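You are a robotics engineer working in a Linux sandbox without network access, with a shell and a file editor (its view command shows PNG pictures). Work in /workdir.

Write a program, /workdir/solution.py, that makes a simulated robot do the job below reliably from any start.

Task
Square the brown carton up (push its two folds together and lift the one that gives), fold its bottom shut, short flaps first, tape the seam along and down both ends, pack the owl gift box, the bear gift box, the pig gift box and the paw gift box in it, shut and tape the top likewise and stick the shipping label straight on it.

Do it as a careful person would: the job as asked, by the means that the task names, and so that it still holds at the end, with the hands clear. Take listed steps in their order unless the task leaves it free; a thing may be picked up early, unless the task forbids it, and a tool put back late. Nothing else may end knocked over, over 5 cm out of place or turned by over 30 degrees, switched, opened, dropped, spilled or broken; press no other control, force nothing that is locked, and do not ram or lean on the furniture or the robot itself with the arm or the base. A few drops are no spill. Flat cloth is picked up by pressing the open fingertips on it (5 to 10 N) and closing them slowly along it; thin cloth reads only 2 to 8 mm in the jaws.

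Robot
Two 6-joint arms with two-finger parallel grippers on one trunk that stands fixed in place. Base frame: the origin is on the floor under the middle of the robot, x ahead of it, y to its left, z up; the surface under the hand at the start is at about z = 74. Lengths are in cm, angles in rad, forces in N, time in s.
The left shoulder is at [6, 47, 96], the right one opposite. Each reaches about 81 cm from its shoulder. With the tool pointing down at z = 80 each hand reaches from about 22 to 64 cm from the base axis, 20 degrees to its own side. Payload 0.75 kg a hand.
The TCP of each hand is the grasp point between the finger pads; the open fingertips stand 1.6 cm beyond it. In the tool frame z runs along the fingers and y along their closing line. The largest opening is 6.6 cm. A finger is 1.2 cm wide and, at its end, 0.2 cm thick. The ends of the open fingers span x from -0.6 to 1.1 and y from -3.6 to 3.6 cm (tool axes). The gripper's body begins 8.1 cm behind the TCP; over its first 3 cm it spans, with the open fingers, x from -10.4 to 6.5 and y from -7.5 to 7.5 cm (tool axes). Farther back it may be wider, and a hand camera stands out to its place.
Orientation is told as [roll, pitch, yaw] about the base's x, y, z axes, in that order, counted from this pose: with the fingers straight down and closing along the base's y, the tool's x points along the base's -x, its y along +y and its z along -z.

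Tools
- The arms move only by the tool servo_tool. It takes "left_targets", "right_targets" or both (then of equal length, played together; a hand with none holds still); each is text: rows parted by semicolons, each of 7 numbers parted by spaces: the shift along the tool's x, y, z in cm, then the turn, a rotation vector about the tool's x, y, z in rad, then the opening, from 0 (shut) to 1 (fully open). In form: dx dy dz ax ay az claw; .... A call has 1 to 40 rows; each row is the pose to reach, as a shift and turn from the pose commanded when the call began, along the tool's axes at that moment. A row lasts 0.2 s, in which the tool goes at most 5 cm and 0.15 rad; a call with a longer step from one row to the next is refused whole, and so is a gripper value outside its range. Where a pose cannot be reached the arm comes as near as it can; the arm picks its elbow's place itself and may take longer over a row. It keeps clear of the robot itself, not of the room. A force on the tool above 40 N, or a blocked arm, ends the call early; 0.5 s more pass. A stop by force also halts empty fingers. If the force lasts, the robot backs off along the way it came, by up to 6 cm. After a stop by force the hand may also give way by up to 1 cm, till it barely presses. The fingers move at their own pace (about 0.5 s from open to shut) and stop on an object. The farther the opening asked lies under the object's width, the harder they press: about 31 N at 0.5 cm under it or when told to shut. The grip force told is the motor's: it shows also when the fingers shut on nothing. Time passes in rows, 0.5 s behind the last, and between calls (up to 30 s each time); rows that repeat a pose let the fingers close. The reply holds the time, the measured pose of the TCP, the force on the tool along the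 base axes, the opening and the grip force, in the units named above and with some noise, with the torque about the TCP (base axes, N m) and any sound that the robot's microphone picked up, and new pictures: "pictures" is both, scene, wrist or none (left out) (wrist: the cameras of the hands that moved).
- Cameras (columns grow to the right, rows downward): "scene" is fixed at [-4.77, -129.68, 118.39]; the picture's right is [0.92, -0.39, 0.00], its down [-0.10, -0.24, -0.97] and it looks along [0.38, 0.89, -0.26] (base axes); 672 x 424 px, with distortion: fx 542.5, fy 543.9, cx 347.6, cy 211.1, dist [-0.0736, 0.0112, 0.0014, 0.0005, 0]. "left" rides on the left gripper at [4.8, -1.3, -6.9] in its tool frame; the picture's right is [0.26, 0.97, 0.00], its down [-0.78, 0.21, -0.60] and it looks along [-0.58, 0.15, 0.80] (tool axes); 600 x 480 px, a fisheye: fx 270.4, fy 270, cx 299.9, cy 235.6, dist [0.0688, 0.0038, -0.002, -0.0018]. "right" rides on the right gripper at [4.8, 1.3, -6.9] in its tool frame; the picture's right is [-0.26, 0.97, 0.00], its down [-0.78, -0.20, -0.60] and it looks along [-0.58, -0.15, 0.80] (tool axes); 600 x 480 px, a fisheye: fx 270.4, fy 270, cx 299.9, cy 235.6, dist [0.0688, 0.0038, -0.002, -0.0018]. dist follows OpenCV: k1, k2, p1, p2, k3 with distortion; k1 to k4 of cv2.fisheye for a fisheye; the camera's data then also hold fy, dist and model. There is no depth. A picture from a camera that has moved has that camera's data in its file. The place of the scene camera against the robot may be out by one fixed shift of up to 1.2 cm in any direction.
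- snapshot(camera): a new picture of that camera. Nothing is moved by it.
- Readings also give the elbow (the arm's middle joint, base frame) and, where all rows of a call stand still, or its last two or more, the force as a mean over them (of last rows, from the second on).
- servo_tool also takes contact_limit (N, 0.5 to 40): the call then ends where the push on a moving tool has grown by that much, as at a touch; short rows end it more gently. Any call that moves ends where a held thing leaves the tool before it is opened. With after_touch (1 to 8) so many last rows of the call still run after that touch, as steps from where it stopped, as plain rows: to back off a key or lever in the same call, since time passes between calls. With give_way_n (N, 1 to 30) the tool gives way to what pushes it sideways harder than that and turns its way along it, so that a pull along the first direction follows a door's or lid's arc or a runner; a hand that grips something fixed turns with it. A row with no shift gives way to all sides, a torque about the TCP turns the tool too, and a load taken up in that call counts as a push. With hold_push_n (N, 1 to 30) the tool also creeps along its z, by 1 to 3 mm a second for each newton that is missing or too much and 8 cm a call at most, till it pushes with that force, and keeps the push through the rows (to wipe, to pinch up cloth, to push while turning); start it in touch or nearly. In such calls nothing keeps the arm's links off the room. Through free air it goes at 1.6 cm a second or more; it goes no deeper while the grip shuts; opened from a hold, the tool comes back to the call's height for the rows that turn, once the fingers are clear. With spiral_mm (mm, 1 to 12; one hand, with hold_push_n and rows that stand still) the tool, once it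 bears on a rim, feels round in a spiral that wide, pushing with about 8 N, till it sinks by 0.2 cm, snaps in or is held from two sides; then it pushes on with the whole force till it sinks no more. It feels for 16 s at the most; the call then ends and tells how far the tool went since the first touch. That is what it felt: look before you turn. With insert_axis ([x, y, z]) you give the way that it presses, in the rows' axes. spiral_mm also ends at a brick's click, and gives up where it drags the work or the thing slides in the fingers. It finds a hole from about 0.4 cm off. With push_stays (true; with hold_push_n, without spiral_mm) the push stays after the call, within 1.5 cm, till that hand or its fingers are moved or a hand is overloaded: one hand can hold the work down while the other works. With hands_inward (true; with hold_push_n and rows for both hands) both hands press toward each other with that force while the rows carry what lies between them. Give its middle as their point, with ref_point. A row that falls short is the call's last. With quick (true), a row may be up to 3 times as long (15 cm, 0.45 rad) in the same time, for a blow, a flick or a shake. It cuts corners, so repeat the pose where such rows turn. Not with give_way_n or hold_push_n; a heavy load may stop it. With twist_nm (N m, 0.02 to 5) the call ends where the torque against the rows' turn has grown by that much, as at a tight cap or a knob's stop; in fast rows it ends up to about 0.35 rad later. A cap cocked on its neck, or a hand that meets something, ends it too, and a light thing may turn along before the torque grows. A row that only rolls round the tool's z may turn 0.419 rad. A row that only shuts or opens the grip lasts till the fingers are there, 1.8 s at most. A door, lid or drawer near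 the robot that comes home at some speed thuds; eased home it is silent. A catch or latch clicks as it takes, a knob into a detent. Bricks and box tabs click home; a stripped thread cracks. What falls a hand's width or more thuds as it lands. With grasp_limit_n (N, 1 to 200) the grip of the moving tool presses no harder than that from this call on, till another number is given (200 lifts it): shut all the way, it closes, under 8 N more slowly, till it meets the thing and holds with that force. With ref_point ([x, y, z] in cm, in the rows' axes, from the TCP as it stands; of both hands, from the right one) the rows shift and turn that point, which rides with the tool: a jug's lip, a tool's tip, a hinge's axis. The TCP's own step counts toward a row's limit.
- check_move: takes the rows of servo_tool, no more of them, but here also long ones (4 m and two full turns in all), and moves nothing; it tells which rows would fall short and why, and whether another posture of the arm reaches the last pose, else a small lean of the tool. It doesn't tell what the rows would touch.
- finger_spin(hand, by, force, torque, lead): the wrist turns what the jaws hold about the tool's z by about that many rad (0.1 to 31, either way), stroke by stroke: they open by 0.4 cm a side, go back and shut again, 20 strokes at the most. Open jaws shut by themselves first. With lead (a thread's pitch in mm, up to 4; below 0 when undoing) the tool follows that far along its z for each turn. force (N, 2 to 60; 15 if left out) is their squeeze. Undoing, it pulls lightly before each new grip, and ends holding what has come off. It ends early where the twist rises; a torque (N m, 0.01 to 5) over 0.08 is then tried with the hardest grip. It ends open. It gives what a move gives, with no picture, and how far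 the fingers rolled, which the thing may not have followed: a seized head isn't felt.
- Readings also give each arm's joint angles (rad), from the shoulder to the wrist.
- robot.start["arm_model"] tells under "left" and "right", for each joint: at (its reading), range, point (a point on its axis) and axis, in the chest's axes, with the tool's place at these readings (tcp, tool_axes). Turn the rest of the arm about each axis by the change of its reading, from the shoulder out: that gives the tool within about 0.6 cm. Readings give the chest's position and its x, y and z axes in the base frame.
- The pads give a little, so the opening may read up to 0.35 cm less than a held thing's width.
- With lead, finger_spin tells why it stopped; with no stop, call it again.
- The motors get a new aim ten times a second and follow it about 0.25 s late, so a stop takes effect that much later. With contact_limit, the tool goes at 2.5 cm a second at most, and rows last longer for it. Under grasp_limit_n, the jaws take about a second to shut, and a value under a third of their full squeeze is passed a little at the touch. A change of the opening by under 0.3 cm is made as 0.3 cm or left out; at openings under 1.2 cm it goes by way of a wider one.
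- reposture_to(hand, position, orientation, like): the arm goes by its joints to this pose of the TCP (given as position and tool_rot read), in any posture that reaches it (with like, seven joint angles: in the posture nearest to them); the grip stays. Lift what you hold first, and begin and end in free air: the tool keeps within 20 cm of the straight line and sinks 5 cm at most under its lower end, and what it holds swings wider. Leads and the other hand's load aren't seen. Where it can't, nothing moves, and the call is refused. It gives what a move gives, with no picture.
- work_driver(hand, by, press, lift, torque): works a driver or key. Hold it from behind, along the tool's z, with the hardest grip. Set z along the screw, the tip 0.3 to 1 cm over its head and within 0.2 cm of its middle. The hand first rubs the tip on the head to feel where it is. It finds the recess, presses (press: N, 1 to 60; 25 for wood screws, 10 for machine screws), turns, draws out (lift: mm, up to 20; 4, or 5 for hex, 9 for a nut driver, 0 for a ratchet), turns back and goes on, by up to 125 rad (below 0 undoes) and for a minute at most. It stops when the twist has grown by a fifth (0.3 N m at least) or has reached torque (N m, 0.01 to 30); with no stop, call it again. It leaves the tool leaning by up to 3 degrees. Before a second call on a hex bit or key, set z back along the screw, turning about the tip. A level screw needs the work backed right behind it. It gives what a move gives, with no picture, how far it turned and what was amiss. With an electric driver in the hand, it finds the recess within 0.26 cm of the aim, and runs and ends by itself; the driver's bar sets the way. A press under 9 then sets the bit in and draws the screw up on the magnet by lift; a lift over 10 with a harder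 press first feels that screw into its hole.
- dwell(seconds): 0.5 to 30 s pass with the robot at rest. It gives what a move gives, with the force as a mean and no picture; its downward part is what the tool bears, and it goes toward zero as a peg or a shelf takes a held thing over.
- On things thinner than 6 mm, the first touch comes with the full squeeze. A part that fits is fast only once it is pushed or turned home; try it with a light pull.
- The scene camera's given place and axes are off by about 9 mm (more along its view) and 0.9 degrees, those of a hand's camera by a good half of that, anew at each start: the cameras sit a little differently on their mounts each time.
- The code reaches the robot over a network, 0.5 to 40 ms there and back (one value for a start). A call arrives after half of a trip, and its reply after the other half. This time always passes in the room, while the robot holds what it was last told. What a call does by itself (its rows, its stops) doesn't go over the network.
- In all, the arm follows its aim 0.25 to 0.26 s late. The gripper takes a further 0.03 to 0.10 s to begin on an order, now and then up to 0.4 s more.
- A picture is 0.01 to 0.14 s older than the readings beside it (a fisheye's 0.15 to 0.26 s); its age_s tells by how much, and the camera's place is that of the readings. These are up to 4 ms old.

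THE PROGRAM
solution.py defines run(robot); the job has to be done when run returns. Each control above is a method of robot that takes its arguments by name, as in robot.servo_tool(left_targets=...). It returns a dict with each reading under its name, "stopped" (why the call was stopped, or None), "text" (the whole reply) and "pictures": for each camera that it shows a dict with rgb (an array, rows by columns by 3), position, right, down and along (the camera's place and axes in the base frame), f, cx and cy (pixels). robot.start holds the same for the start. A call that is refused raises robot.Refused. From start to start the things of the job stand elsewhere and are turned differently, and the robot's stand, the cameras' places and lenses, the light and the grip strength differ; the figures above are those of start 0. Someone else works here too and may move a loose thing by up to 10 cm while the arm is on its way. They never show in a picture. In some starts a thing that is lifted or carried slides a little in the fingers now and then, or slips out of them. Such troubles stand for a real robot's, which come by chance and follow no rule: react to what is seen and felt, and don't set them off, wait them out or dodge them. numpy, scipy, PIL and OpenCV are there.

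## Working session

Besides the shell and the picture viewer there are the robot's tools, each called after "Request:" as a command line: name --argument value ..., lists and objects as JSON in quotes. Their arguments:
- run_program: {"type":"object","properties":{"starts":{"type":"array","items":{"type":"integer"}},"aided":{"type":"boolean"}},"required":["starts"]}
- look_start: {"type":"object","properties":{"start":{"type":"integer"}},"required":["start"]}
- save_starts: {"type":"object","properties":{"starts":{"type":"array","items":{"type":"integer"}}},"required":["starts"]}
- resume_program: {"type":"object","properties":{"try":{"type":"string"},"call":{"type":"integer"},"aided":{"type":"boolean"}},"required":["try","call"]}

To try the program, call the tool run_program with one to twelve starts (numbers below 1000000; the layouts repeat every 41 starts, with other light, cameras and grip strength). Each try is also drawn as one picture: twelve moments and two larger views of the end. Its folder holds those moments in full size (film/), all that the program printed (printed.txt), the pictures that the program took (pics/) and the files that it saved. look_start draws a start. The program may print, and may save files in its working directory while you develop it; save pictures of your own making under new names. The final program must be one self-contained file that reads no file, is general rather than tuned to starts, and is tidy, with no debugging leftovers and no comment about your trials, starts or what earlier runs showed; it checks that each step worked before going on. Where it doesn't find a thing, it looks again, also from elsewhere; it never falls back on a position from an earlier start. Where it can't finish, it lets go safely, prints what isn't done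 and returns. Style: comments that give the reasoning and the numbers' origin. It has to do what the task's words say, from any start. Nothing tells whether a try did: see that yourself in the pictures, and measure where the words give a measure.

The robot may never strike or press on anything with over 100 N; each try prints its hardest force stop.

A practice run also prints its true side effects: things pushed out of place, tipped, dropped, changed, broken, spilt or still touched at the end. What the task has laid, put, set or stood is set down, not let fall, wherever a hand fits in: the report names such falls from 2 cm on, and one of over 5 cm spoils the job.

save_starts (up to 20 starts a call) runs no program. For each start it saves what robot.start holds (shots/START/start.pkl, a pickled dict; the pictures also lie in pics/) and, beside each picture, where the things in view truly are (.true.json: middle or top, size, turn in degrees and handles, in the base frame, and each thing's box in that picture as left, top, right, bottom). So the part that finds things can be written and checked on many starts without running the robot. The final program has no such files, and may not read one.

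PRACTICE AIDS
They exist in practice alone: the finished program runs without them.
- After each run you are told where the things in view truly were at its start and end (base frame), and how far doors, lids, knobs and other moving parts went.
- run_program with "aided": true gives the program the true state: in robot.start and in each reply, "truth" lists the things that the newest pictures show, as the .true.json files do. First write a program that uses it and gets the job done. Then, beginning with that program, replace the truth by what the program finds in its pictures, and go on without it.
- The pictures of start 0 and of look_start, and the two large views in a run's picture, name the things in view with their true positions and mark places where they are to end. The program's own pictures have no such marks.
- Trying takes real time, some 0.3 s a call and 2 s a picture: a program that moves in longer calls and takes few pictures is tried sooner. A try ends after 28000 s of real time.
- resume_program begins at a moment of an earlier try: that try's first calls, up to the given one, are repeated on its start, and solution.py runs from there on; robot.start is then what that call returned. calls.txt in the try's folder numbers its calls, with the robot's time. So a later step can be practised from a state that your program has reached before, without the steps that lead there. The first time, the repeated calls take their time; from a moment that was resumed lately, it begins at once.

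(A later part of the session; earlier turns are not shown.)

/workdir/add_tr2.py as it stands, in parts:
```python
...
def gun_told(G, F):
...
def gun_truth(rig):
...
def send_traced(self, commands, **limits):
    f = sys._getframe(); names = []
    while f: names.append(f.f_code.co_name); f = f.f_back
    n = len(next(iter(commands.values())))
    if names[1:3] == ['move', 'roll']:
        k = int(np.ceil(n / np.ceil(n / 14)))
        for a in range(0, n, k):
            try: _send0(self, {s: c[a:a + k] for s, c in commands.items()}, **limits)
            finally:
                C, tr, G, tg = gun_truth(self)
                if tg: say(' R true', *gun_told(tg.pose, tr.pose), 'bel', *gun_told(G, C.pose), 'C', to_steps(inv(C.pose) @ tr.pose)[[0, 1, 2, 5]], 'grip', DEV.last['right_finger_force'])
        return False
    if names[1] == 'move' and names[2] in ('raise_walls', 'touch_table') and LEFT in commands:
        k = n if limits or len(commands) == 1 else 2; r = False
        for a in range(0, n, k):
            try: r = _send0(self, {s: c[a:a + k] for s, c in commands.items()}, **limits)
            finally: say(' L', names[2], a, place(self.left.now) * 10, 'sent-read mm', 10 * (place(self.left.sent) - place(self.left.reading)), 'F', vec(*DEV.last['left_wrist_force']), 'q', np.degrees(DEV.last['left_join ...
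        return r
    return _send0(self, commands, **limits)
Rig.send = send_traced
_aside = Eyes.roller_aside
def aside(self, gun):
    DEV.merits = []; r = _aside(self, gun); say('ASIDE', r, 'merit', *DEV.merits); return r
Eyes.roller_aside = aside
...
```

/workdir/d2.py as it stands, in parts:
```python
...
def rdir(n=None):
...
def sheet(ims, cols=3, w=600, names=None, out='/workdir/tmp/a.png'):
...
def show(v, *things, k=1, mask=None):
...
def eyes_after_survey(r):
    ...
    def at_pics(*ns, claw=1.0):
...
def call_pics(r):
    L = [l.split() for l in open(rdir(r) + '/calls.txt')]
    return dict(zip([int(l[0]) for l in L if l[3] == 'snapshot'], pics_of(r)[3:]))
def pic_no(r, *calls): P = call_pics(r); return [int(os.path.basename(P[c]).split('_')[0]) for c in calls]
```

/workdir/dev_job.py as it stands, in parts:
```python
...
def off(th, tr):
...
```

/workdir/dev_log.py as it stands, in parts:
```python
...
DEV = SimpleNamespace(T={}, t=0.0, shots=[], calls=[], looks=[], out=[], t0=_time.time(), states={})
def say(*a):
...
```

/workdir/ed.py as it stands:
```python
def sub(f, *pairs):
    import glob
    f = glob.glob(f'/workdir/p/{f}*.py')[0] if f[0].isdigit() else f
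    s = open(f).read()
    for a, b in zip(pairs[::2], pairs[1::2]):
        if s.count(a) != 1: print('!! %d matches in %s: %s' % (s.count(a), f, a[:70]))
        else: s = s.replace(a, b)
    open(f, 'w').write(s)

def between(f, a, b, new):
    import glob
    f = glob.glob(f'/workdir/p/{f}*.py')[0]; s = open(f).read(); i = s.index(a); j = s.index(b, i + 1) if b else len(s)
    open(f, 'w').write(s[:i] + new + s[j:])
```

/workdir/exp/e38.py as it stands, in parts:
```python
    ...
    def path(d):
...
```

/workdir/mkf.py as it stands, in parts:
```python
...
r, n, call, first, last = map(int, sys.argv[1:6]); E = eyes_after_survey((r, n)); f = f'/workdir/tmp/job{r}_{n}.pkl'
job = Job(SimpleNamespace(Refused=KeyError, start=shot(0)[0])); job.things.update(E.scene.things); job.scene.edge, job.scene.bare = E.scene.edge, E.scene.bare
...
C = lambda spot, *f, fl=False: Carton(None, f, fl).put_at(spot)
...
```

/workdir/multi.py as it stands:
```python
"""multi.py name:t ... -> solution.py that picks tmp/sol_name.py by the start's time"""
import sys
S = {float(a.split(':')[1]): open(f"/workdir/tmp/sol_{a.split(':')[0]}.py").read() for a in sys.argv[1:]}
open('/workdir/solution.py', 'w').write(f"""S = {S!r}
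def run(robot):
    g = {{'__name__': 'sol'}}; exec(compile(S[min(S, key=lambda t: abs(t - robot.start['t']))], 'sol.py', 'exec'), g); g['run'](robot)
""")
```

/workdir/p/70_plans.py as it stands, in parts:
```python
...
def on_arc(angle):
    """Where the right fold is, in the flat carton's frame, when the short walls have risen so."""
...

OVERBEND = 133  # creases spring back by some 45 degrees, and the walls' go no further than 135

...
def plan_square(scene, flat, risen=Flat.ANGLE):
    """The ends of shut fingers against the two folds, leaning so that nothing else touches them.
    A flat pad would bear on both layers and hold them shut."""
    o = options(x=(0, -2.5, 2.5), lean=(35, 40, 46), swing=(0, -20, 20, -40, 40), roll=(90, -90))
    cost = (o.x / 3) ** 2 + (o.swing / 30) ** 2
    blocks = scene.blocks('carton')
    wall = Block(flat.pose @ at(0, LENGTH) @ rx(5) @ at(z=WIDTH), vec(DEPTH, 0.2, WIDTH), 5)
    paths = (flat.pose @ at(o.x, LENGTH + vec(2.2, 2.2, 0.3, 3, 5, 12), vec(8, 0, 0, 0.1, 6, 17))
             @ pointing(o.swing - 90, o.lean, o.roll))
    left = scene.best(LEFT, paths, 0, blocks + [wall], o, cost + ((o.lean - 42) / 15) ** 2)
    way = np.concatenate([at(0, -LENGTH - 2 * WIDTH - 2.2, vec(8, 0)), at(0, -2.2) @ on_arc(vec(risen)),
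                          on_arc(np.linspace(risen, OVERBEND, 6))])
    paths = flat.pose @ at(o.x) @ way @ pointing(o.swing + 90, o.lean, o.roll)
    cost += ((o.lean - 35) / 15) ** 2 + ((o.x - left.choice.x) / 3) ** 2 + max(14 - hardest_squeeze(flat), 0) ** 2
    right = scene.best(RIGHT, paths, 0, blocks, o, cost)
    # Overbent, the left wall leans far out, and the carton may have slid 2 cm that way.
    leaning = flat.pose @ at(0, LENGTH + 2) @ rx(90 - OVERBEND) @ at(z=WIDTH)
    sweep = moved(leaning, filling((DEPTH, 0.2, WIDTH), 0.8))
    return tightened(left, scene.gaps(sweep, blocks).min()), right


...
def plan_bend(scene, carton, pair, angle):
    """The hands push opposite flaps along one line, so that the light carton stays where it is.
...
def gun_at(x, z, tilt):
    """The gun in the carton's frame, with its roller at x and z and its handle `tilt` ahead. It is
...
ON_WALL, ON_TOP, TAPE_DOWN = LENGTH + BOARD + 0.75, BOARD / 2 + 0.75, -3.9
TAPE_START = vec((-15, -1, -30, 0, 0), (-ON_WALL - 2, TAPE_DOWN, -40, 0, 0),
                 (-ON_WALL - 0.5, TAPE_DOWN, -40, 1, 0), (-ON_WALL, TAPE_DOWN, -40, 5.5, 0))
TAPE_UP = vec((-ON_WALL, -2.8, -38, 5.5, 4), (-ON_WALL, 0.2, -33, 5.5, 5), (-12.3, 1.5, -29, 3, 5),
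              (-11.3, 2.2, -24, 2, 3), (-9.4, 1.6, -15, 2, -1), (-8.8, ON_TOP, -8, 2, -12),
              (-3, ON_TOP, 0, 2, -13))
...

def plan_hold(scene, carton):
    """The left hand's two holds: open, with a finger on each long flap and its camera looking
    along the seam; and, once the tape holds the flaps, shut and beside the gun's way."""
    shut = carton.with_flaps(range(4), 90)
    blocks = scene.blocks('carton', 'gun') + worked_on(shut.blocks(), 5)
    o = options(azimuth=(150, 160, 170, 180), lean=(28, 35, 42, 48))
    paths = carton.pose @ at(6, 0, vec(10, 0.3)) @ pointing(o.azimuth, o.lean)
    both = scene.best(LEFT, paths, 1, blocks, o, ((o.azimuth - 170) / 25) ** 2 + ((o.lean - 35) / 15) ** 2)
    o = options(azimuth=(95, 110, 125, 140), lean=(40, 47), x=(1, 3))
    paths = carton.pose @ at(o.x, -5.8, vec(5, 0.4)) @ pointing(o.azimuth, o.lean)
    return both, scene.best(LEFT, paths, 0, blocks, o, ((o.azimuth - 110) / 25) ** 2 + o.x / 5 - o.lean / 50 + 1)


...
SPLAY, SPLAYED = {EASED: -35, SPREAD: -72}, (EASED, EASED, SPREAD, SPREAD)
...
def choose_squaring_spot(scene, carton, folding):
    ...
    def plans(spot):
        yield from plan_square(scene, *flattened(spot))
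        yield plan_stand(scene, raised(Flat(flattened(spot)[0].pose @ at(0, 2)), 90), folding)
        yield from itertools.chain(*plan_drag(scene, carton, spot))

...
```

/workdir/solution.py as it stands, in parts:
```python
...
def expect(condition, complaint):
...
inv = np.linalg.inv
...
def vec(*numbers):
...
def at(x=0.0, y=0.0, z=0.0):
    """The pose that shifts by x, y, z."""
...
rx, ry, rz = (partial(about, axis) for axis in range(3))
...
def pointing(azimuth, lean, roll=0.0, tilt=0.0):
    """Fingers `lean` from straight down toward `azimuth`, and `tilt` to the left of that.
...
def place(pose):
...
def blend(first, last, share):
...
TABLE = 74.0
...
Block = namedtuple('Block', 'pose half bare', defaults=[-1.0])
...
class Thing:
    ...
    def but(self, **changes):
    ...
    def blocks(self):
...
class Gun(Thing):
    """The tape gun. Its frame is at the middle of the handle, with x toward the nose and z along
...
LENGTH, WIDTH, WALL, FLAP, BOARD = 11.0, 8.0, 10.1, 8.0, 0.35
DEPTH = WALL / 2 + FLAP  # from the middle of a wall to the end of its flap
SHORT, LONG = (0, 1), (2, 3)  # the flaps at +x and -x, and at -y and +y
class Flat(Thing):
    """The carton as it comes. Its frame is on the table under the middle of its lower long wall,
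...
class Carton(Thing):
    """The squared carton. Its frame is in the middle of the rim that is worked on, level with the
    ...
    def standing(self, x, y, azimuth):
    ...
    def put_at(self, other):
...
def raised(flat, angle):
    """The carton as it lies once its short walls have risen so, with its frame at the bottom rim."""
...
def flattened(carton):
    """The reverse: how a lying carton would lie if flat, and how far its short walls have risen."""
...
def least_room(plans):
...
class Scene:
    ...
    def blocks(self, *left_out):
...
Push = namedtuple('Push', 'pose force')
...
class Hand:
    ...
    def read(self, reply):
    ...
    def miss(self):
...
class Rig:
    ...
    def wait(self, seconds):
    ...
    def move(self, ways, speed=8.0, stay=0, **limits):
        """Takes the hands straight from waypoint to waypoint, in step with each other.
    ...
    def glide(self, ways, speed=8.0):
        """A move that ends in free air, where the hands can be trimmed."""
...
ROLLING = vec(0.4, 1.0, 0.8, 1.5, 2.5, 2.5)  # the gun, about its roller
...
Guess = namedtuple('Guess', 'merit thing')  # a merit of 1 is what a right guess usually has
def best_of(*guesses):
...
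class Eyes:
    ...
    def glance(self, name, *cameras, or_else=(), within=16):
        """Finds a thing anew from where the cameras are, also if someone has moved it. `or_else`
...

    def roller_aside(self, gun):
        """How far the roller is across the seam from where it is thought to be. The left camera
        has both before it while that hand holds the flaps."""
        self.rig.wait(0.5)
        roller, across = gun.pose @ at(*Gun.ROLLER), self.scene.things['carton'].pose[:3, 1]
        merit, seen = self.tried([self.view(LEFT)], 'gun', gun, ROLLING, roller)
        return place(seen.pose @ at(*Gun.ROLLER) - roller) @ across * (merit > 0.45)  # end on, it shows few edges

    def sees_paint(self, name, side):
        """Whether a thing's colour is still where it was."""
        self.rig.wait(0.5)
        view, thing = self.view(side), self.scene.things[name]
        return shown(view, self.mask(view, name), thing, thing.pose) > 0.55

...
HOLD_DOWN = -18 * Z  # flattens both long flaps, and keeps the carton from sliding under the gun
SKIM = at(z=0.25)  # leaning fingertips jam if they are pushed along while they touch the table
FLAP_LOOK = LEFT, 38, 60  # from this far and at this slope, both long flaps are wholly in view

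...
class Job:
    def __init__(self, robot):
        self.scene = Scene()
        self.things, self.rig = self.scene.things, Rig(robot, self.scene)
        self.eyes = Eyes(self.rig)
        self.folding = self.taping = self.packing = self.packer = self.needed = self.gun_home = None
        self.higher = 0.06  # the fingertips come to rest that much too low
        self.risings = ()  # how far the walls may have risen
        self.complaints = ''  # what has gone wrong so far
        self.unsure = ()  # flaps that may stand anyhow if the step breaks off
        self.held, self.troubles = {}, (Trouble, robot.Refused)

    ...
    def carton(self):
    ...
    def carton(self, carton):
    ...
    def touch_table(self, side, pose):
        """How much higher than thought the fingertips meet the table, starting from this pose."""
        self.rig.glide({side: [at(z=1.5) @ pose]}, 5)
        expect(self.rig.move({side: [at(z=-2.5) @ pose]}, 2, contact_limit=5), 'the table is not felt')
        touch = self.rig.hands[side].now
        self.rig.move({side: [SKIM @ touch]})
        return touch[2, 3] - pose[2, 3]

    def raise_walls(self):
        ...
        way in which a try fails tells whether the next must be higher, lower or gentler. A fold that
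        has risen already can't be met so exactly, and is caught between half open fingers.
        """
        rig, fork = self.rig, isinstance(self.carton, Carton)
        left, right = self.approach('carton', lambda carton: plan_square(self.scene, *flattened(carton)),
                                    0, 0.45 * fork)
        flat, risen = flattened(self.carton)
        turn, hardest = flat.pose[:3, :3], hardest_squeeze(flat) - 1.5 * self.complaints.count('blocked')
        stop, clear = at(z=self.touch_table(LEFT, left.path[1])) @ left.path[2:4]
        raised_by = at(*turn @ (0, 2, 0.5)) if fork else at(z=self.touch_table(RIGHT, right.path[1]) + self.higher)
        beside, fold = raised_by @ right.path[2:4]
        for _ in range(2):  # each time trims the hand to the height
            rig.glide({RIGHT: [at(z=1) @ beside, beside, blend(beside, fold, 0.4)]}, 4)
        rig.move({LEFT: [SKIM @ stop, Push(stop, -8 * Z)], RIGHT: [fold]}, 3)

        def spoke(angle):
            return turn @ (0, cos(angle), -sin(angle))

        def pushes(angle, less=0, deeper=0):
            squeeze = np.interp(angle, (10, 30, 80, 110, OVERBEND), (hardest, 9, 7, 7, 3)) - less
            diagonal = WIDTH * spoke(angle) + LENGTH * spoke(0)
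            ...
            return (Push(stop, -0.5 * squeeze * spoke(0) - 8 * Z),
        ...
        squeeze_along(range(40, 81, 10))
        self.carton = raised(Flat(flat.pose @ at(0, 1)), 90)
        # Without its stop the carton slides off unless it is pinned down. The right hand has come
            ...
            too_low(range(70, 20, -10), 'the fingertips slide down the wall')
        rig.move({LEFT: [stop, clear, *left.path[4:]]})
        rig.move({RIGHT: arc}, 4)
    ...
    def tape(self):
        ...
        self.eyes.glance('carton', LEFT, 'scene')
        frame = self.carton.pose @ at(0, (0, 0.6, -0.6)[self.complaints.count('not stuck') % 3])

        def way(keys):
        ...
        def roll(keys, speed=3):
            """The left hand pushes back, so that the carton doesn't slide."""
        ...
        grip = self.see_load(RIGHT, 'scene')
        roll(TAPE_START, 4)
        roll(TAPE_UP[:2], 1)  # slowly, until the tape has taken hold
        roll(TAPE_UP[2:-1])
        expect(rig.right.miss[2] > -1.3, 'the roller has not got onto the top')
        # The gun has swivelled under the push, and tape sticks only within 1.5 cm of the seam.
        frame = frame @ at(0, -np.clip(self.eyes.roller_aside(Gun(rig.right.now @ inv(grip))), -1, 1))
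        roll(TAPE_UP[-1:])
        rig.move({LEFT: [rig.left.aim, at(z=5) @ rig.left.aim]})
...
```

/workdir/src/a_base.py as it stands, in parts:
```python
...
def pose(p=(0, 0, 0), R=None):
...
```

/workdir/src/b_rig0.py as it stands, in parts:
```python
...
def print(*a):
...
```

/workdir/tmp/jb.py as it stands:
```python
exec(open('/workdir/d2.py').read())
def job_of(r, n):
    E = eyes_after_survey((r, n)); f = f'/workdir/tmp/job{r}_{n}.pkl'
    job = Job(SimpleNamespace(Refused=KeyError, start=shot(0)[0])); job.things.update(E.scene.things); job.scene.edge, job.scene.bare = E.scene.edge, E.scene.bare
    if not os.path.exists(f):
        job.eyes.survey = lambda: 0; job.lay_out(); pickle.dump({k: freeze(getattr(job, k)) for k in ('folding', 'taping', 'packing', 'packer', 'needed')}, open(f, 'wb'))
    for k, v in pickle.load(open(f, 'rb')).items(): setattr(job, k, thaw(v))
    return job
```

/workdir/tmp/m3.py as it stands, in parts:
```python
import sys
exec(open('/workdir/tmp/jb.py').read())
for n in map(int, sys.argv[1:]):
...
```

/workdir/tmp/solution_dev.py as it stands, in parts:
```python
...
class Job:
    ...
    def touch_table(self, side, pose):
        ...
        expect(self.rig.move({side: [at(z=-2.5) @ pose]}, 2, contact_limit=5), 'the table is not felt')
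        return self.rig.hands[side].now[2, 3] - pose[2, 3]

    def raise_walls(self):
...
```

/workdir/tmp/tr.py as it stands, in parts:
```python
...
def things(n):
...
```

Request:
resume_program --try "156_start285" --call 139 --aided true

```text
start 285: the program ran to its end; ended at 335 s after 22 calls; force stops 1, the hardest at 42 N; side effects: none; picture: runs/157_start285/film.png
truly, at the start (base frame, cm): brown carton middle [42.9, -5.1, 74.2], turned -94.0 degrees; owl gift box middle [40.4, 34.2, 76.1], turned -168.0 degrees; brown carton inside top [38.5, -4.8, 82.3], turned -94.0 degrees; bear gift box middle [26.9, 42.2, 75.6], turned 137.0 degrees; pig gift box middle [35.4, 16.5, 75.7], turned 41.0 degrees; paw gift box middle [24.4, 5.3, 75.4], turned 46.0 degrees; shipping label middle [50.6, 19.5, 81.5], turned -85.0 degrees; label feeder middle [53.2, 19.7, 77.7], turned -85.0 degrees; brown carton left bottom flap middle [34.4, -1.5, 74.8], turned to 0.0 degrees (shut 90.0, open 0.0); brown carton front bottom flap middle [33.8, -4.5, 74.2], turned to 0.0 degrees (shut 90.0, open 0.0); brown carton left wall middle [43.1, -2.1, 74.8], turned to 2.0 degrees (shut 90.0, open 0.0); brown carton back bottom flap middle [32.7, -20.5, 75.1], turned to 0.0 degrees (shut 90.0, open 0.0); brown carton back wall middle [41.9, -21.1, 75.1], turned to 178.0 degrees (shut 90.0, open 0.0); brown carton left top flap middle [51.9, -2.7, 74.8], turned to 0.0 degrees (shut 90.0, open 0.0); brown carton front top flap middle [52.1, -5.8, 74.2], turned to 0.0 degrees (shut 90.0, open 0.0); brown carton back top flap middle [51.0, -21.7, 75.1], turned to 0.0 degrees (shut 90.0, open 0.0)
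truly, at the end (base frame, cm): brown carton middle [32.8, 4.1, 74.2], turned -80.0 degrees; owl gift box middle [40.4, 34.2, 76.1], turned -168.0 degrees; brown carton inside top [28.4, 3.3, 82.3], turned -80.0 degrees; bear gift box middle [26.9, 42.2, 75.6], turned 137.0 degrees; pig gift box middle [54.0, 37.7, 75.7], turned 40.0 degrees; paw gift box middle [62.5, 42.1, 75.4], turned 90.0 degrees; shipping label middle [50.6, 19.5, 81.5], turned -85.0 degrees; red tape gun middle [41.2, -38.6, 76.9], turned -8.0 degrees; brown carton right bottom flap middle [27.5, -16.1, 74.5], turned to 0.4 degrees (shut 90.0, open 0.0); brown carton right wall middle [36.1, -14.7, 74.5], turned to 2.0 degrees (shut 90.0, open 0.0); brown carton back bottom flap middle [26.6, -13.2, 75.1], turned to -0.1 degrees (shut 90.0, open 0.0); label feeder middle [53.2, 19.7, 77.7], turned -85.0 degrees; brown carton back wall middle [35.6, -11.7, 75.1], turned to 178.0 degrees (shut 90.0, open 0.0); little owl middle [26.5, 66.0, 75.9], turned -90.0 degrees; picket fence middle [34.5, 67.5, 75.9], turned -90.0 degrees; picket fence middle [42.0, 66.0, 75.9], turned -90.0 degrees
truly, parts that move: brown carton left bottom flap turns from 90 (shut) to 0 (open) degrees: 0 at the start, 0 to 0 on the way, 0 at the end; brown carton front bottom flap turns from 90 (shut) to 0 (open) degrees: 0 at the start, 0 to 0.7 on the way, 0.7 at the end; brown carton left wall turns from 90 (shut) to 0 (open) degrees: 2 at the start, 2 to 2.1 on the way, 2 at the end; brown carton back bottom flap turns from 90 (shut) to 0 (open) degrees: 0 at the start, -0.1 to 0 on the way, -0.1 at the end; brown carton back wall turns from 90 (shut) to 0 (open) degrees: 178 at the start, 177.9 to 178 on the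 way, 178 at the end; brown carton left top flap turns from 90 (shut) to 0 (open) degrees: 0 at the start, 0 to 0 on the way, -0 at the end; brown carton front top flap turns from 90 (shut) to 0 (open) degrees: 0 at the start, 0 to 0.9 on the way, 0.9 at the end; brown carton back top flap turns from 90 (shut) to 0 (open) degrees: 0 at the start, -0.2 to 0 on the way, -0.2 at the end
stopped in row 2 (left hand): the force on the tool passed its limit at 42 N (the readings are from after the stop); the commanded pose is now the measured one
Not done: square the carton up
```

Request:
resume_program --try "156_start280" --call 299 --aided true

```text
start 280: the program ran to its end; ended at 808 s after 45 calls; force stops 0; side effects: pk carton back bottom is still touched; pk carton front bottom is still touched; pk gun is still touched; picture: runs/158_start280/film.png
truly, at the start (base frame, cm): brown carton middle [41.6, -28.7, 74.2], turned -105.0 degrees; owl gift box middle [40.0, 6.5, 76.1], turned -14.0 degrees; brown carton inside top [37.2, -27.6, 82.3], turned -105.0 degrees; bear gift box middle [27.9, 12.7, 75.6], turned -168.0 degrees; pig gift box middle [34.7, -6.2, 75.7], turned -81.0 degrees; paw gift box middle [25.6, -9.5, 75.4], turned -159.0 degrees; shipping label middle [53.8, -4.6, 81.5], turned -117.0 degrees; brown carton back wall middle [37.5, -44.2, 75.1], turned to 178.0 degrees (shut 90.0, open 0.0); label feeder middle [56.1, -5.8, 77.7], turned -117.0 degrees; brown carton back bottom flap middle [28.6, -41.8, 75.1], turned to 0.0 degrees (shut 90.0, open 0.0); brown carton back top flap middle [46.3, -46.5, 75.1], turned to 0.0 degrees (shut 90.0, open 0.0); brown carton left bottom flap middle [33.9, -23.6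, 74.8], turned to 0.0 degrees (shut 90.0, open 0.0); brown carton front bottom flap middle [32.7, -26.4, 74.2], turned to 0.0 degrees (shut 90.0, open 0.0); brown carton left wall middle [42.3, -25.8, 74.8], turned to 2.0 degrees (shut 90.0, open 0.0); brown carton front top flap middle [50.4, -31.1, 74.2], turned to 0.0 degrees (shut 90.0, open 0.0); brown carton left top flap middle [50.8, -28.0, 74.8], turned to 0.0 degrees (shut 90.0, open 0.0)
truly, at the end (base frame, cm): brown carton middle [42.7, -7.9, 87.2], turned 131.0 degrees; owl gift box middle [55.7, 27.8, 76.1], turned 0.0 degrees; brown carton inside top [36.5, -13.3, 91.6], turned 131.0 degrees; bear gift box middle [53.9, 15.9, 75.6], turned -120.0 degrees; pig gift box middle [59.6, 39.7, 75.7], turned -91.0 degrees; paw gift box middle [51.6, 35.5, 75.4], turned 101.0 degrees; shipping label middle [53.8, -4.6, 81.5], turned -118.0 degrees; brown carton right bottom flap middle [31.5, -7.7, 91.6], turned to 93.0 degrees (shut 90.0, open 0.0); brown carton right wall middle [29.0, -4.6, 87.1], turned to 87.6 degrees (shut 90.0, open 0.0); brown carton back bottom flap middle [33.0, -15.5, 92.2], turned to 90.4 degrees (shut 90.0, open 0.0); red tape gun middle [47.0, -25.8, 104.2], turned -116.0 degrees; brown carton front bottom flap middle [39.6, -10.6, 92.2], turned to 90.4 degrees (shut 90.0, open 0.0); brown carton back wall middle [29.9, -18.1, 87.2], turned to 92.4 degrees (shut 90.0, open 0.0); brown carton left bottom flap middle [41.1, -18.3, 91.6], turned to 94.0 degrees (shut 90.0, open 0.0); brown carton right top flap middle [29.0, -4.6, 78.4], turned to 0.0 degrees (shut 90.0, open 0.0); brown carton front top flap middle [42.6, -8.0, 78.0], turned to 2.4 degrees (shut 90.0, open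 0.0)
truly, parts that move: brown carton back wall turns from 90 (shut) to 0 (open) degrees: 178 at the start, 45 to 178 on the way, 92.4 at the end; brown carton back bottom flap turns from 90 (shut) to 0 (open) degrees: 0 at the start, -33.6 to 90.4 on the way, 90.4 at the end; brown carton back top flap turns from 90 (shut) to 0 (open) degrees: 0 at the start, -8.6 to 3.7 on the way, -0.2 at the end; brown carton left bottom flap turns from 90 (shut) to 0 (open) degrees: 0 at the start, 0 to 154.3 on the way, 94 at the end; brown carton front bottom flap turns from 90 (shut) to 0 (open) degrees: 0 at the start, -44 to 90.4 on the way, 90.4 at the end; brown carton left wall turns from 90 (shut) to 0 (open) degrees: 2 at the start, 2 to 135 on the way, 87.6 at the end; brown carton front top flap turns from 90 (shut) to 0 (open) degrees: 0 at the start, -0.8 to 2.4 on the way, 2.4 at the end; brown carton left top flap turns from 90 (shut) to 0 (open) degrees: 0 at the start, 0 to 13.7 on the way, 1.3 at the end
the roller has not got onto the top
Not done: tape the bottom
```

```bash
cd /workdir; cat runs/157_start285/out.txt runs/158_start280/out.txt | cut -c1-200; cat tmp/m4.txt | cut -c1-260
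```

```text
  290 == 3 square the carton up
  292 #0 BAD carton rs 1.18 err [-0.7  0.3  0.  -0.1]
  307 #1 see carton lrs 1.15 err [-0.3  0.2  0.  -0.4]
  307    square/l 0.7 other x=0 lean=40 swin=0 roll=-90
  311  L touch_table 0 [335.3 166.3 742. ] sent-read mm [0. 0. 0.] F [-1.9  1.9  5.9] q [ 31  30   0 130 109  31 118]
  311  L touch_table 0 [336.6 167.3 743.8] sent-read mm [ 0.2 -1.5  5.7] F [ 0.6 -0.8 -2.4] q [ 31  30   0 130 108  30 119]
  320  L raise_walls 0 [337.4 157.9 742.2] sent-read mm [ 0.4 -5.1  1.4] F [-7.1 10.1 15.5] q [ 33  31   0 128 108  29 121]
  321 STOP stopped in row 2 (left hand): the force on the tool passed its limit at 42 N (the readings are from after the stop); the commanded pose is now the mea
  321  L raise_walls 2 [338.3 153.8 745.5] sent-read mm [0. 0. 0.] F [ 1.  -0.2  1.5] q [ 33  30   0 128 108  29 122]
  321 TROUBLE stopped in row 2 (left hand): the force on the tool passed its limit at 42 N (the readings are from after the stop); the commanded pose is now the measured one < _sq:3079 raise_walls:236
  335 real 44 s, 17 calls, 6 pictures
  738 == 7 tape the bottom
  748 #0 BAD gun rs 1.14 err [ 0.9  0.4 -0.   0.2]
  756 #1 BAD gun rs 1.31 err [-0.6 -1.5 -0.  -0.6]
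  759 #2 BAD gun rs 1.26 err [-0.6 -1.7 -0.  -0.4]
  764   width 2.18 miss [ 0.1 -0.1  0. ]
  771 #3 see carton ls 1.00 err [-0.1  0.4  0.1 -0.3] [ 1 -2  1  0  2] true [ 36.  -13.4  92.1 130.8] [-2 93 94 53 53]
  777   press left [0.  0.  0.1]
  778 #4 see carton ls 1.02 err [-0.1  0.3  0.   0.5] [ 0 -3 -4  0  0] true [ 36.2 -13.1  92.2 130.7] [-2 93 94 90 90]
  780 #5 grip gun 0.96 [ -0.6   0.1   0.2  -0.6 -16.8   0.9] roller err [-0.9 -2.1 -0.7]
  789 #6 grip gun 0.67 [-0.  -0.  -0.1 -1.1 -3.1 -0.1] roller err [1.2 0.7 1.3]
  793  R true [-12.6   1.6  -7.1] [-31   7  -1] bel [-11.9   0.3  -4.2] [-40   1  -1] C [-0.2  0.  -0.  -0.1] grip 20.80
  796  R true [-12.7   1.6  -5.1] [-29   8   0] bel [-11.8   0.4  -2.2] [-38   1   0] C [-0.2  0.  -0.  -0.1] grip 20.80
  799  R true [-12.7   1.8  -3.5] [-27   8   0] bel [-11.6   0.5  -0.7] [-36   1  -1] C [-0.2  0.  -0.  -0.1] grip 21.00
  801  R true [-12.7   1.4  -2.2] [-25   8   1] bel [-11.5   0.3   0.6] [-34   1   0] C [-0.2  0.  -0.  -0.1] grip 21.60
  804  R true [-12.6   0.8  -0.2] [-10   6   5] bel [-10.9  -0.3   1.7] [-19   0   0] C [-0.3 -0.1 -0.1  0.4] grip 20.80
  807  R true [-12.5   2.2  -2.3] [3 8 5] bel [-10.3   1.2  -1.2] [-6  3 -1] C [-0.3 -0.1 -0.1  0.4] grip 21.50
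  807 TROUBLE the roller has not got onto the top < tape:2625
  807 real 108 s, 25 calls, 21 pictures
(440, 441) True [39.1  7.2 84.3] 92 skew 0.5 flaps [-1. 15. -3. -0.] bend/l 6.0 finger-0x16x8@1 lean=10 tilt=-15 roll=-180 bend/r -1.6 reach@11 lean=-2 tilt=-40 roll=45
(444, 445) True [39.   7.2 84.3] 92 skew 0.6 flaps [-1. 15. -4.  0.] bend/l 6.0 finger-0x16x8@1 lean=10 tilt=-15 roll=-180 bend/r -1.4 reach@11 lean=-2 tilt=-40 roll=45
(450, 451) True [38.9  7.2 84.4] 93 skew -0.5 flaps [-1. 16. -3.  2.] bend/l 5.8 finger-0x16x8@1 lean=10 tilt=-15 roll=-180 bend/r -1.5 reach@11 lean=-2 tilt=-40 roll=45
(454, 455) True [38.9  7.2 84.4] 93 skew -0.2 flaps [-1. 18. -4.  1.] bend/l 5.6 finger-0x16x8@1 lean=10 tilt=-15 roll=-180 bend/r -1.5 reach@11 lean=-2 tilt=-40 roll=45
(460, 461) True [38.9  7.2 84.4] 93 skew -0.7 flaps [-1. 18. -3.  2.] bend/l 5.6 finger-0x16x8@1 lean=10 tilt=-15 roll=-180 bend/r -1.5 reach@11 lean=-2 tilt=-40 roll=45
38 bend/l 3.0 reach@10 lean=10 tilt=28 roll=90 bend/r 1.8 other lean=10 tilt=15 roll=-90
39 bend/l 2.1 reach@10 lean=10 tilt=28 roll=90 bend/r 1.8 other lean=10 tilt=15 roll=-90
40 bend/l 1.6 reach@10 lean=10 tilt=28 roll=-90 bend/r 1.4 reach@0 lean=10 tilt=15 roll=-90
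41 bend/l 1.5 reach@10 lean=-2 tilt=15 roll=-90 bend/r 1.6 other lean=18 tilt=15 roll=-180
```

```bash
cd /workdir && export OMP_NUM_THREADS=1 OPENBLAS_NUM_THREADS=1 && cat > tmp/e.py <<'E'
from ed import *
sub('70', '''    A flat pad would bear on both layers and hold them shut."""''', '''    A flat pad would bear on both layers and hold them shut.

    Leaning fingertips jam if they are pushed along the table. So the left ones are set down clear
    of their fold, and the right ones first slide the carton up to them."""''',
'''    blocks = scene.blocks('carton')
    wall = Block(flat.pose @ at(0, LENGTH) @ rx(5) @ at(z=WIDTH), vec(DEPTH, 0.2, WIDTH), 5)
    paths = (flat.pose @ at(o.x, LENGTH + vec(2.2, 2.2, 0.3, 3, 5, 12), vec(8, 0, 0, 0.1, 6, 17))
             @ pointing(o.swing - 90, o.lean, o.roll))''', '''    blocks, slid = scene.blocks('carton'), flat.pose @ at(0, SLIDE)
    wall = Block(slid @ at(0, LENGTH) @ rx(5) @ at(z=WIDTH), vec(DEPTH, 0.2, WIDTH), 5)
    paths = (slid @ at(o.x, LENGTH + vec(0.3, 0.3, 2.7, 5, 12), vec(8, 0, 0.3, 6, 17))
             @ pointing(o.swing - 90, o.lean, o.roll))''',
'''                          on_arc(np.linspace(risen, OVERBEND, 6))])''', '''                          at(0, SLIDE) @ on_arc(np.linspace(risen, OVERBEND, 6))])''',
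'''    leaning = flat.pose @ at(0, LENGTH + 2)''', '''    leaning = slid @ at(0, LENGTH + 2)''',
'''flattened(spot)[0].pose @ at(0, 2))''', '''flattened(spot)[0].pose @ at(0, SLIDE + 2))''',
'''OVERBEND = 133 ''', '''SLIDE = 0.8  # about as much as hand and carton may be off against each other
OVERBEND = 133 ''',
'''TAPE_START = vec((-15, -1, -30, 0, 0), (-ON_WALL - 2,''', '''TAPE_START = vec((-15, 2, -40, 0, 0), (-ON_WALL - 2.3,''')
sub('80', '''SKIM = at(z=0.25)  # leaning fingertips jam if they are pushed along while they touch the table
''', '',
'''        """How much higher than thought the fingertips meet the table, starting from this pose."""
        self.rig.glide({side: [at(z=1.5) @ pose]}, 5)
''', '''        """Sets the fingertips down at about this pose, and tells where they have met the table."""
        self.rig.glide({side: [at(z=2) @ pose]}, 5)
''',
'''        touch = self.rig.hands[side].now
        self.rig.move({side: [SKIM @ touch]})
        return touch[2, 3] - pose[2, 3]
''', '''        return self.rig.hands[side].now
''',
'''        stop, clear = at(z=self.touch_table(LEFT, left.path[1])) @ left.path[2:4]
        raised_by = at(*turn @ (0, 2, 0.5)) if fork else at(z=self.touch_table(RIGHT, right.path[1]) + self.higher)
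        beside, fold = raised_by @ right.path[2:4]
        for _ in range(2):  # each time trims the hand to the height
            rig.glide({RIGHT: [at(z=1) @ beside, beside, blend(beside, fold, 0.4)]}, 4)
        rig.move({LEFT: [SKIM @ stop, Push(stop, -8 * Z)], RIGHT: [fold]}, 3)
''', '''        for further in (at(), at(*turn @ (0, 1.2, 0))):
            stop = self.touch_table(LEFT, further @ left.path[1])
            if stop[2, 3] < TABLE + 0.65:  # else they may stand on the carton
                break
        lift = turn @ (0, 2, 0.5) if fork else (self.touch_table(RIGHT, right.path[1])[2, 3] - TABLE + self.higher) * Z
        beside, fold = at(*lift) @ (right.path[2], further @ right.path[3])
        for _ in range(2):  # each time trims the hand to the height
            rig.glide({RIGHT: [at(z=1) @ beside, beside, at(*turn @ (0, 0.9, 0)) @ beside]}, 4)
        rig.move({LEFT: [Push(stop, -8 * Z)], RIGHT: [fold]}, 3)
''',
'''raised(Flat(flat.pose @ at(0, 1)), 90)''', '''raised(Flat(flat.pose @ at(0, SLIDE + 1)), 90)''',
'''[stop, clear, *left.path[4:]]''', '''[stop, *at(*place(stop - left.path[1])) @ left.path[2:]]''',
'''        self.risings = ()  # how far''', '''        self.droop = 0.0  # how much more than usual the gun gives in the fingers, which a weak grip lets it
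        self.risings = ()  # how far''',
'''        frame = self.carton.pose @ at(0, (0, 0.6, -0.6)[self.complaints.count('not stuck') % 3])
''', '''        frame = self.carton.pose @ at(0, (0, -0.8, 0.7, -1.5)[self.complaints.count('not stuck') % 4])
''',
'''        roll(TAPE_START, 4)
        roll(TAPE_UP[:2], 1)  # slowly, until the tape has taken hold
        roll(TAPE_UP[2:-1])
        expect(rig.right.miss[2] > -1.3, 'the roller has not got onto the top')
        # The gun has swivelled under the push, and tape sticks only within 1.5 cm of the seam.
        frame = frame @ at(0, -np.clip(self.eyes.roller_aside(Gun(rig.right.now @ inv(grip))), -1, 1))
''', '''        # Tape sticks only within 1.5 cm of the seam, and the wrist's play can put the roller further off.
        _, aside, high = self.eyes.roller_off(Gun(rig.right.now @ inv(grip)))
        frame, low = frame @ at(0, -aside), max(-high - 0.3, 0)
        roll(lifted(TAPE_START, low + self.droop), 4)
        roll(lifted(TAPE_UP[:2], low + self.droop), 1)  # slowly, until the tape has taken hold
        for more in (0, 1, 2):  # the roller may come down beside the edge
            roll(lifted(TAPE_UP[2:-1], low + self.droop + more))
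            if rig.right.miss[2] > -1.3:
                break
        self.droop = min(self.droop + more, 1)
        expect(rig.right.miss[2] > -1.3, 'the roller has not got onto the top')
        frame = frame @ at(0, aside - self.eyes.roller_off(Gun(rig.right.now @ inv(grip)), aside)[1])  # it swivels
''')
sub('70', '''def plan_hold(scene, carton):''', '''def lifted(keys, by):
    """The way up the near wall and over its edge, for a roller that hangs lower and further back."""
    keys = keys.copy()
    keys[keys[:, 4] > -5, 1] += by
    keys[keys[:, 0] > -ON_WALL, 0] += by
    return keys


def plan_hold(scene, carton):''')
between('60', '    def roller_aside(self, gun):', '    def sees_paint', '''    def roller_off(self, gun, aside=0.0):
        """How far the roller is from where it is thought to be, along the carton's axes; `aside` is
        what is known of that. The left camera has both before it while that hand holds the flaps."""
        self.rig.wait(0.5)
        view, axes = self.view(LEFT), self.scene.things['carton'].pose[:3, :3]
        guns = [Gun(at(*axes @ (0, aside + y, 0)) @ gun.pose) for y in (0, -1.5, 1.5)]
        seen = best_of(Guess(0.45, guns[0]),  # end on, it shows few edges
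                       *(self.tried([view], 'gun', one, ROLLING, one.pose @ at(*Gun.ROLLER)) for one in guns)).thing
        return np.clip(place((seen.pose - gun.pose) @ at(*Gun.ROLLER)) @ axes, -2.5, 2.5)

''')
E
PYTHONPATH=. python3 tmp/e.py; awk 'length > 120' p/*.py; grep -n "TAPE_START\|TAPE_UP" p/70_plans.py
python3 - <<'E'
s = open('/workdir/add_tr2.py').read()
s = s.replace("Eyes.roller_aside", "Eyes.roller_off").replace("def aside(self, gun):", "def aside(self, gun, *a):").replace("r = _aside(self, gun); say('ASIDE', r, 'merit', *DEV.merits)", "r = _aside(self, gun, *a); m = list(DEV.merits); C, tr, G, tg = gun_truth(self.rig); say('ASIDE', r, 'true', tg and gun_told(tg.pose, tr.pose)[0] - gun_told(G, C.pose)[0], 'merit', *m, *[gun_told(t.pose, C.pose)[0] for t in DEV.tried[-3:]])")
s = s.replace("'grip', DEV.last['right_finger_force']", "'w', self.right.width")
open('/workdir/add_tr2.py', 'w').write(s)
E
cat > tmp/mk3.sh <<'E'
cd /workdir; export OMP_NUM_THREADS=1 OPENBLAS_NUM_THREADS=1
python3 mkf.py 156 285 139 3 3 'Flat(at(33,5,TABLE)@rz(10))' add_tr2.py >/dev/null && cp solution.py tmp/sol_a.py && python3 mkf.py 156 279 316 7 7 'C(taping,90,90,53,53)' add_tr2.py >/dev/null && cp solution.py tmp/sol_b.py && python3 mkf.py 156 280 299 7 7 'C(taping,90,90,53,53)' add_tr2.py > /dev/null && cp solution.py tmp/sol_c.py && python3 multi.py a:290 b:862 c:738
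E
bash tmp/mk3.sh
cat > tmp/m4.py <<'E'
exec(open('/workdir/tmp/jb.py').read())
r = (156, 248); E = eyes_after_survey(r); job = job_of(*r); T = E.scene.things
for g, p in dict(owl=(62.2, 20.4, -80), bear=(62.2, 35.7, -160), pig=(56.3, 27.9, 109), paw=(44, 32, -150)).items(): T[g] = T[g].but(pose=at(*p[:2], T[g].pose[2, 3]) @ rz(p[2]))
for f in ((0, 0, 0, 0), (0, 0, -3, 1), (0, 8, 0, 0), (0, 16, 0, 0), (16, 0, 0, 0), (-20, -20, 0, 0)):
    c = T['carton'] = Carton(None, f, True).standing(39, 7.2, 92.5); print(f, *map(tell, plan_bend(E.scene, c, LONG, SPLAY[SPLAYED[2]])), '| short', least_room(plan_bend(E.scene, c, SHORT, SPLAY[SPLAYED[0]])).round(1), flush=True)
E
(python3 tmp/m4.py > tmp/m4.txt 2>&1 &)
cat > tmp/m5.py <<'E'
exec(open('/workdir/tmp/jb.py').read())
ims = []
for r in ((156, 279), (156, 280)):
    E = eyes_after_survey(r); job = job_of(*r); T = E.scene.things; del T['gun']
    L = [l.split() for l in open(rdir(r) + '/calls.txt')]; P = call_pics(r); cam = lambda c: P[c][:-4].split('_')[-1] if c in P else '-'
    for c in P:
        if c > 300 and cam(c) == 'left' and cam(c + 1) == '-' and cam(c - 1) == '-' and cam(c - 5) == 'scene' and cam(c - 6) == 'right':
            T['carton'] = Carton(None, [90] * 4, c > 1000).put_at(job.taping)
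            ok = E.glance('carton', *E.at_pics(*pic_no(r, c - 13, c - 12))); C = T['carton']
            E.at_pics(*pic_no(r, c)); gun = Gun(C.pose @ gun_at(-8.8, ON_TOP, -8)); ms = []
            _t = Eyes.tried
            def tried(*a): g = _t(E, *a); ms.append(g); return g
            E.tried = tried; off = E.roller_off(gun); del E.tried
            print(r, c, ok, off.round(1), [(round(g.merit, 2), place(inv(C.pose) @ g.thing.pose @ at(*Gun.ROLLER)).round(1).tolist()) for g in ms], flush=True)
            ims.append(show(E.view(LEFT), best_of(*ms).thing)[:300, 180:480])
sheet(ims, 5, 360)
E
(python3 tmp/m5.py > tmp/m5.txt 2>&1 &)
```

```text
402:TAPE_START = vec((-15, 2, -40, 0, 0), (-ON_WALL - 2.3, TAPE_DOWN, -40, 0, 0),
404:TAPE_UP = vec((-ON_WALL, -2.8, -38, 5.5, 4), (-ON_WALL, 0.2, -33, 5.5, 5), (-12.3, 1.5, -29, 3, 5),
436:    halves = np.vstack([TAPE_START, TAPE_UP]), np.vstack([TAPE_ON, TAPE_CUT, TAPE_OFF])
```

Request:
resume_program --try "156_start280" --call 299 --aided true

```text
start 280: the program ran to its end; ended at 920 s after 106 calls; force stops 0; side effects: none; picture: runs/159_start280/film.png
truly, at the start (base frame, cm): brown carton middle [41.6, -28.7, 74.2], turned -105.0 degrees; owl gift box middle [40.0, 6.5, 76.1], turned -14.0 degrees; brown carton inside top [37.2, -27.6, 82.3], turned -105.0 degrees; bear gift box middle [27.9, 12.7, 75.6], turned -168.0 degrees; pig gift box middle [34.7, -6.2, 75.7], turned -81.0 degrees; paw gift box middle [25.6, -9.5, 75.4], turned -159.0 degrees; shipping label middle [53.8, -4.6, 81.5], turned -117.0 degrees; brown carton back wall middle [37.5, -44.2, 75.1], turned to 178.0 degrees (shut 90.0, open 0.0); label feeder middle [56.1, -5.8, 77.7], turned -117.0 degrees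; brown carton back bottom flap middle [28.6, -41.8, 75.1], turned to 0.0 degrees (shut 90.0, open 0.0); brown carton back top flap middle [46.3, -46.5, 75.1], turned to 0.0 degrees (shut 90.0, open 0.0); brown carton left bottom flap middle [33.9, -23.6, 74.8], turned to 0.0 degrees (shut 90.0, open 0.0); brown carton front bottom flap middle [32.7, -26.4, 74.2], turned to 0.0 degrees (shut 90.0, open 0.0); brown carton left wall middle [42.3, -25.8, 74.8], turned to 2.0 degrees (shut 90.0, open 0.0); brown carton front top flap middle [50.4, -31.1, 74.2], turned to 0.0 degrees (shut 90.0, open 0.0); brown carton left top flap middle [50.8, -28.0, 74.8], turned to 0.0 degrees (shut 90.0, open 0.0)
truly, at the end (base frame, cm): brown carton middle [42.6, -7.9, 87.1], turned 131.0 degrees; owl gift box middle [55.7, 27.8, 76.1], turned 0.0 degrees; brown carton inside top [36.4, -13.3, 91.6], turned 131.0 degrees; bear gift box middle [53.9, 15.9, 75.6], turned -120.0 degrees; pig gift box middle [59.6, 39.7, 75.7], turned -91.0 degrees; paw gift box middle [51.6, 35.5, 75.4], turned 101.0 degrees; shipping label middle [53.8, -4.6, 81.5], turned -118.0 degrees; brown carton back bottom flap middle [32.9, -15.5, 92.2], turned to 90.3 degrees (shut 90.0, open 0.0); brown carton back wall middle [29.8, -18.2, 87.1], turned to 92.4 degrees (shut 90.0, open 0.0); brown carton left wall middle [43.5, -21.5, 87.1], turned to 87.6 degrees (shut 90.0, open 0.0); picket fence middle [34.5, 37.5, 75.9], turned -90.0 degrees; brown carton front bottom flap middle [39.5, -10.6, 92.2], turned to 90.4 degrees (shut 90.0, open 0.0); brown carton right bottom flap middle [31.4, -7.8, 91.6], turned to 93.0 degrees (shut 90.0, open 0.0); picket fence middle [42.0, 36.0, 75.9], turned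 -90.0 degrees; brown carton back top flap middle [29.8, -18.2, 78.0], turned to 0.0 degrees (shut 90.0, open 0.0); brown carton left top flap middle [43.5, -21.5, 78.4], turned to 1.2 degrees (shut 90.0, open 0.0)
truly, parts that move: brown carton back wall turns from 90 (shut) to 0 (open) degrees: 178 at the start, 92.4 to 178 on the way, 92.4 at the end; brown carton back bottom flap turns from 90 (shut) to 0 (open) degrees: 0 at the start, 0 to 90.4 on the way, 90.3 at the end; brown carton back top flap turns from 90 (shut) to 0 (open) degrees: 0 at the start, -0.7 to 1.9 on the way, 0 at the end; brown carton left bottom flap turns from 90 (shut) to 0 (open) degrees: 0 at the start, 0 to 96.1 on the way, 96.1 at the end; brown carton front bottom flap turns from 90 (shut) to 0 (open) degrees: 0 at the start, 0 to 90.5 on the way, 90.4 at the end; brown carton left wall turns from 90 (shut) to 0 (open) degrees: 2 at the start, 2 to 87.6 on the way, 87.6 at the end; brown carton front top flap turns from 90 (shut) to 0 (open) degrees: 0 at the start, -0.2 to 3.2 on the way, 1.4 at the end; brown carton left top flap turns from 90 (shut) to 0 (open) degrees: 0 at the start, 0 to 1.3 on the way, 1.2 at the end
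the tape has not stuck all along
Not done: tape the bottom
```

Request:
resume_program --try "156_start285" --call 139 --aided true

```text
start 285: the program ran to its end; ended at 310 s after 12 calls; force stops 0; side effects: none; picture: runs/160_start285/film.png
truly, at the start (base frame, cm): brown carton middle [42.9, -5.1, 74.2], turned -94.0 degrees; owl gift box middle [40.4, 34.2, 76.1], turned -168.0 degrees; brown carton inside top [38.5, -4.8, 82.3], turned -94.0 degrees; bear gift box middle [26.9, 42.2, 75.6], turned 137.0 degrees; pig gift box middle [35.4, 16.5, 75.7], turned 41.0 degrees; paw gift box middle [24.4, 5.3, 75.4], turned 46.0 degrees; shipping label middle [50.6, 19.5, 81.5], turned -85.0 degrees; label feeder middle [53.2, 19.7, 77.7], turned -85.0 degrees; brown carton left bottom flap middle [34.4, -1.5, 74.8], turned to 0.0 degrees (shut 90.0, open 0.0); brown carton front bottom flap middle [33.8, -4.5, 74.2], turned to 0.0 degrees (shut 90.0, open 0.0); brown carton left wall middle [43.1, -2.1, 74.8], turned to 2.0 degrees (shut 90.0, open 0.0); brown carton back bottom flap middle [32.7, -20.5, 75.1], turned to 0.0 degrees (shut 90.0, open 0.0); brown carton back wall middle [41.9, -21.1, 75.1], turned to 178.0 degrees (shut 90.0, open 0.0); brown carton left top flap middle [51.9, -2.7, 74.8], turned to 0.0 degrees (shut 90.0, open 0.0); brown carton front top flap middle [52.1, -5.8, 74.2], turned to 0.0 degrees (shut 90.0, open 0.0); brown carton back top flap middle [51.0, -21.7, 75.1], turned to 0.0 degrees (shut 90.0, open 0.0)
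truly, at the end (base frame, cm): brown carton middle [35.3, 3.5, 74.2], turned -83.0 degrees; owl gift box middle [40.4, 34.2, 76.1], turned -168.0 degrees; brown carton inside top [30.9, 2.9, 82.3], turned -83.0 degrees; bear gift box middle [26.9, 42.2, 75.6], turned 137.0 degrees; pig gift box middle [54.0, 37.7, 75.7], turned 40.0 degrees; paw gift box middle [62.5, 42.1, 75.4], turned 90.0 degrees; shipping label middle [50.6, 19.5, 81.5], turned -85.0 degrees; brown carton left wall middle [34.9, 6.5, 74.8], turned to 2.0 degrees (shut 90.0, open 0.0); brown carton left bottom flap middle [26.2, 5.3, 74.8], turned to 0.0 degrees (shut 90.0, open 0.0); brown carton left top flap middle [43.6, 7.6, 74.8], turned to 0.0 degrees (shut 90.0, open 0.0); brown carton right wall middle [37.7, -15.4, 74.5], turned to 2.0 degrees (shut 90.0, open 0.0); red tape gun middle [41.2, -38.6, 76.9], turned -8.0 degrees; brown carton back wall middle [37.3, -12.4, 75.1], turned to 178.0 degrees (shut 90.0, open 0.0); brown carton front bottom flap middle [26.2, 2.3, 74.2], turned to 0.0 degrees (shut 90.0, open 0.0); brown carton front top flap middle [44.4, 4.7, 74.2], turned to 0.0 degrees (shut 90.0, open 0.0); brown carton right bottom flap middle [29.1, -16.5, 74.5], turned to -0.0 degrees (shut 90.0, open 0.0)
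truly, parts that move: brown carton left bottom flap turns from 90 (shut) to 0 (open) degrees: 0 at the start, 0 to 0 on the way, 0 at the end; brown carton front bottom flap turns from 90 (shut) to 0 (open) degrees: 0 at the start, 0 to 0 on the way, 0 at the end; brown carton left wall turns from 90 (shut) to 0 (open) degrees: 2 at the start, 2 to 2 on the way, 2 at the end; brown carton back bottom flap turns from 90 (shut) to 0 (open) degrees: 0 at the start, 0 to 0 on the way, 0 at the end; brown carton back wall turns from 90 (shut) to 0 (open) degrees: 178 at the start, 178 to 178 on the way, 178 at the end; brown carton left top flap turns from 90 (shut) to 0 (open) degrees: 0 at the start, 0 to 0 on the way, 0 at the end; brown carton front top flap turns from 90 (shut) to 0 (open) degrees: 0 at the start, 0 to 0 on the way, 0 at the end; brown carton back top flap turns from 90 (shut) to 0 (open) degrees: 0 at the start, 0 to 0 on the way, 0 at the end
```

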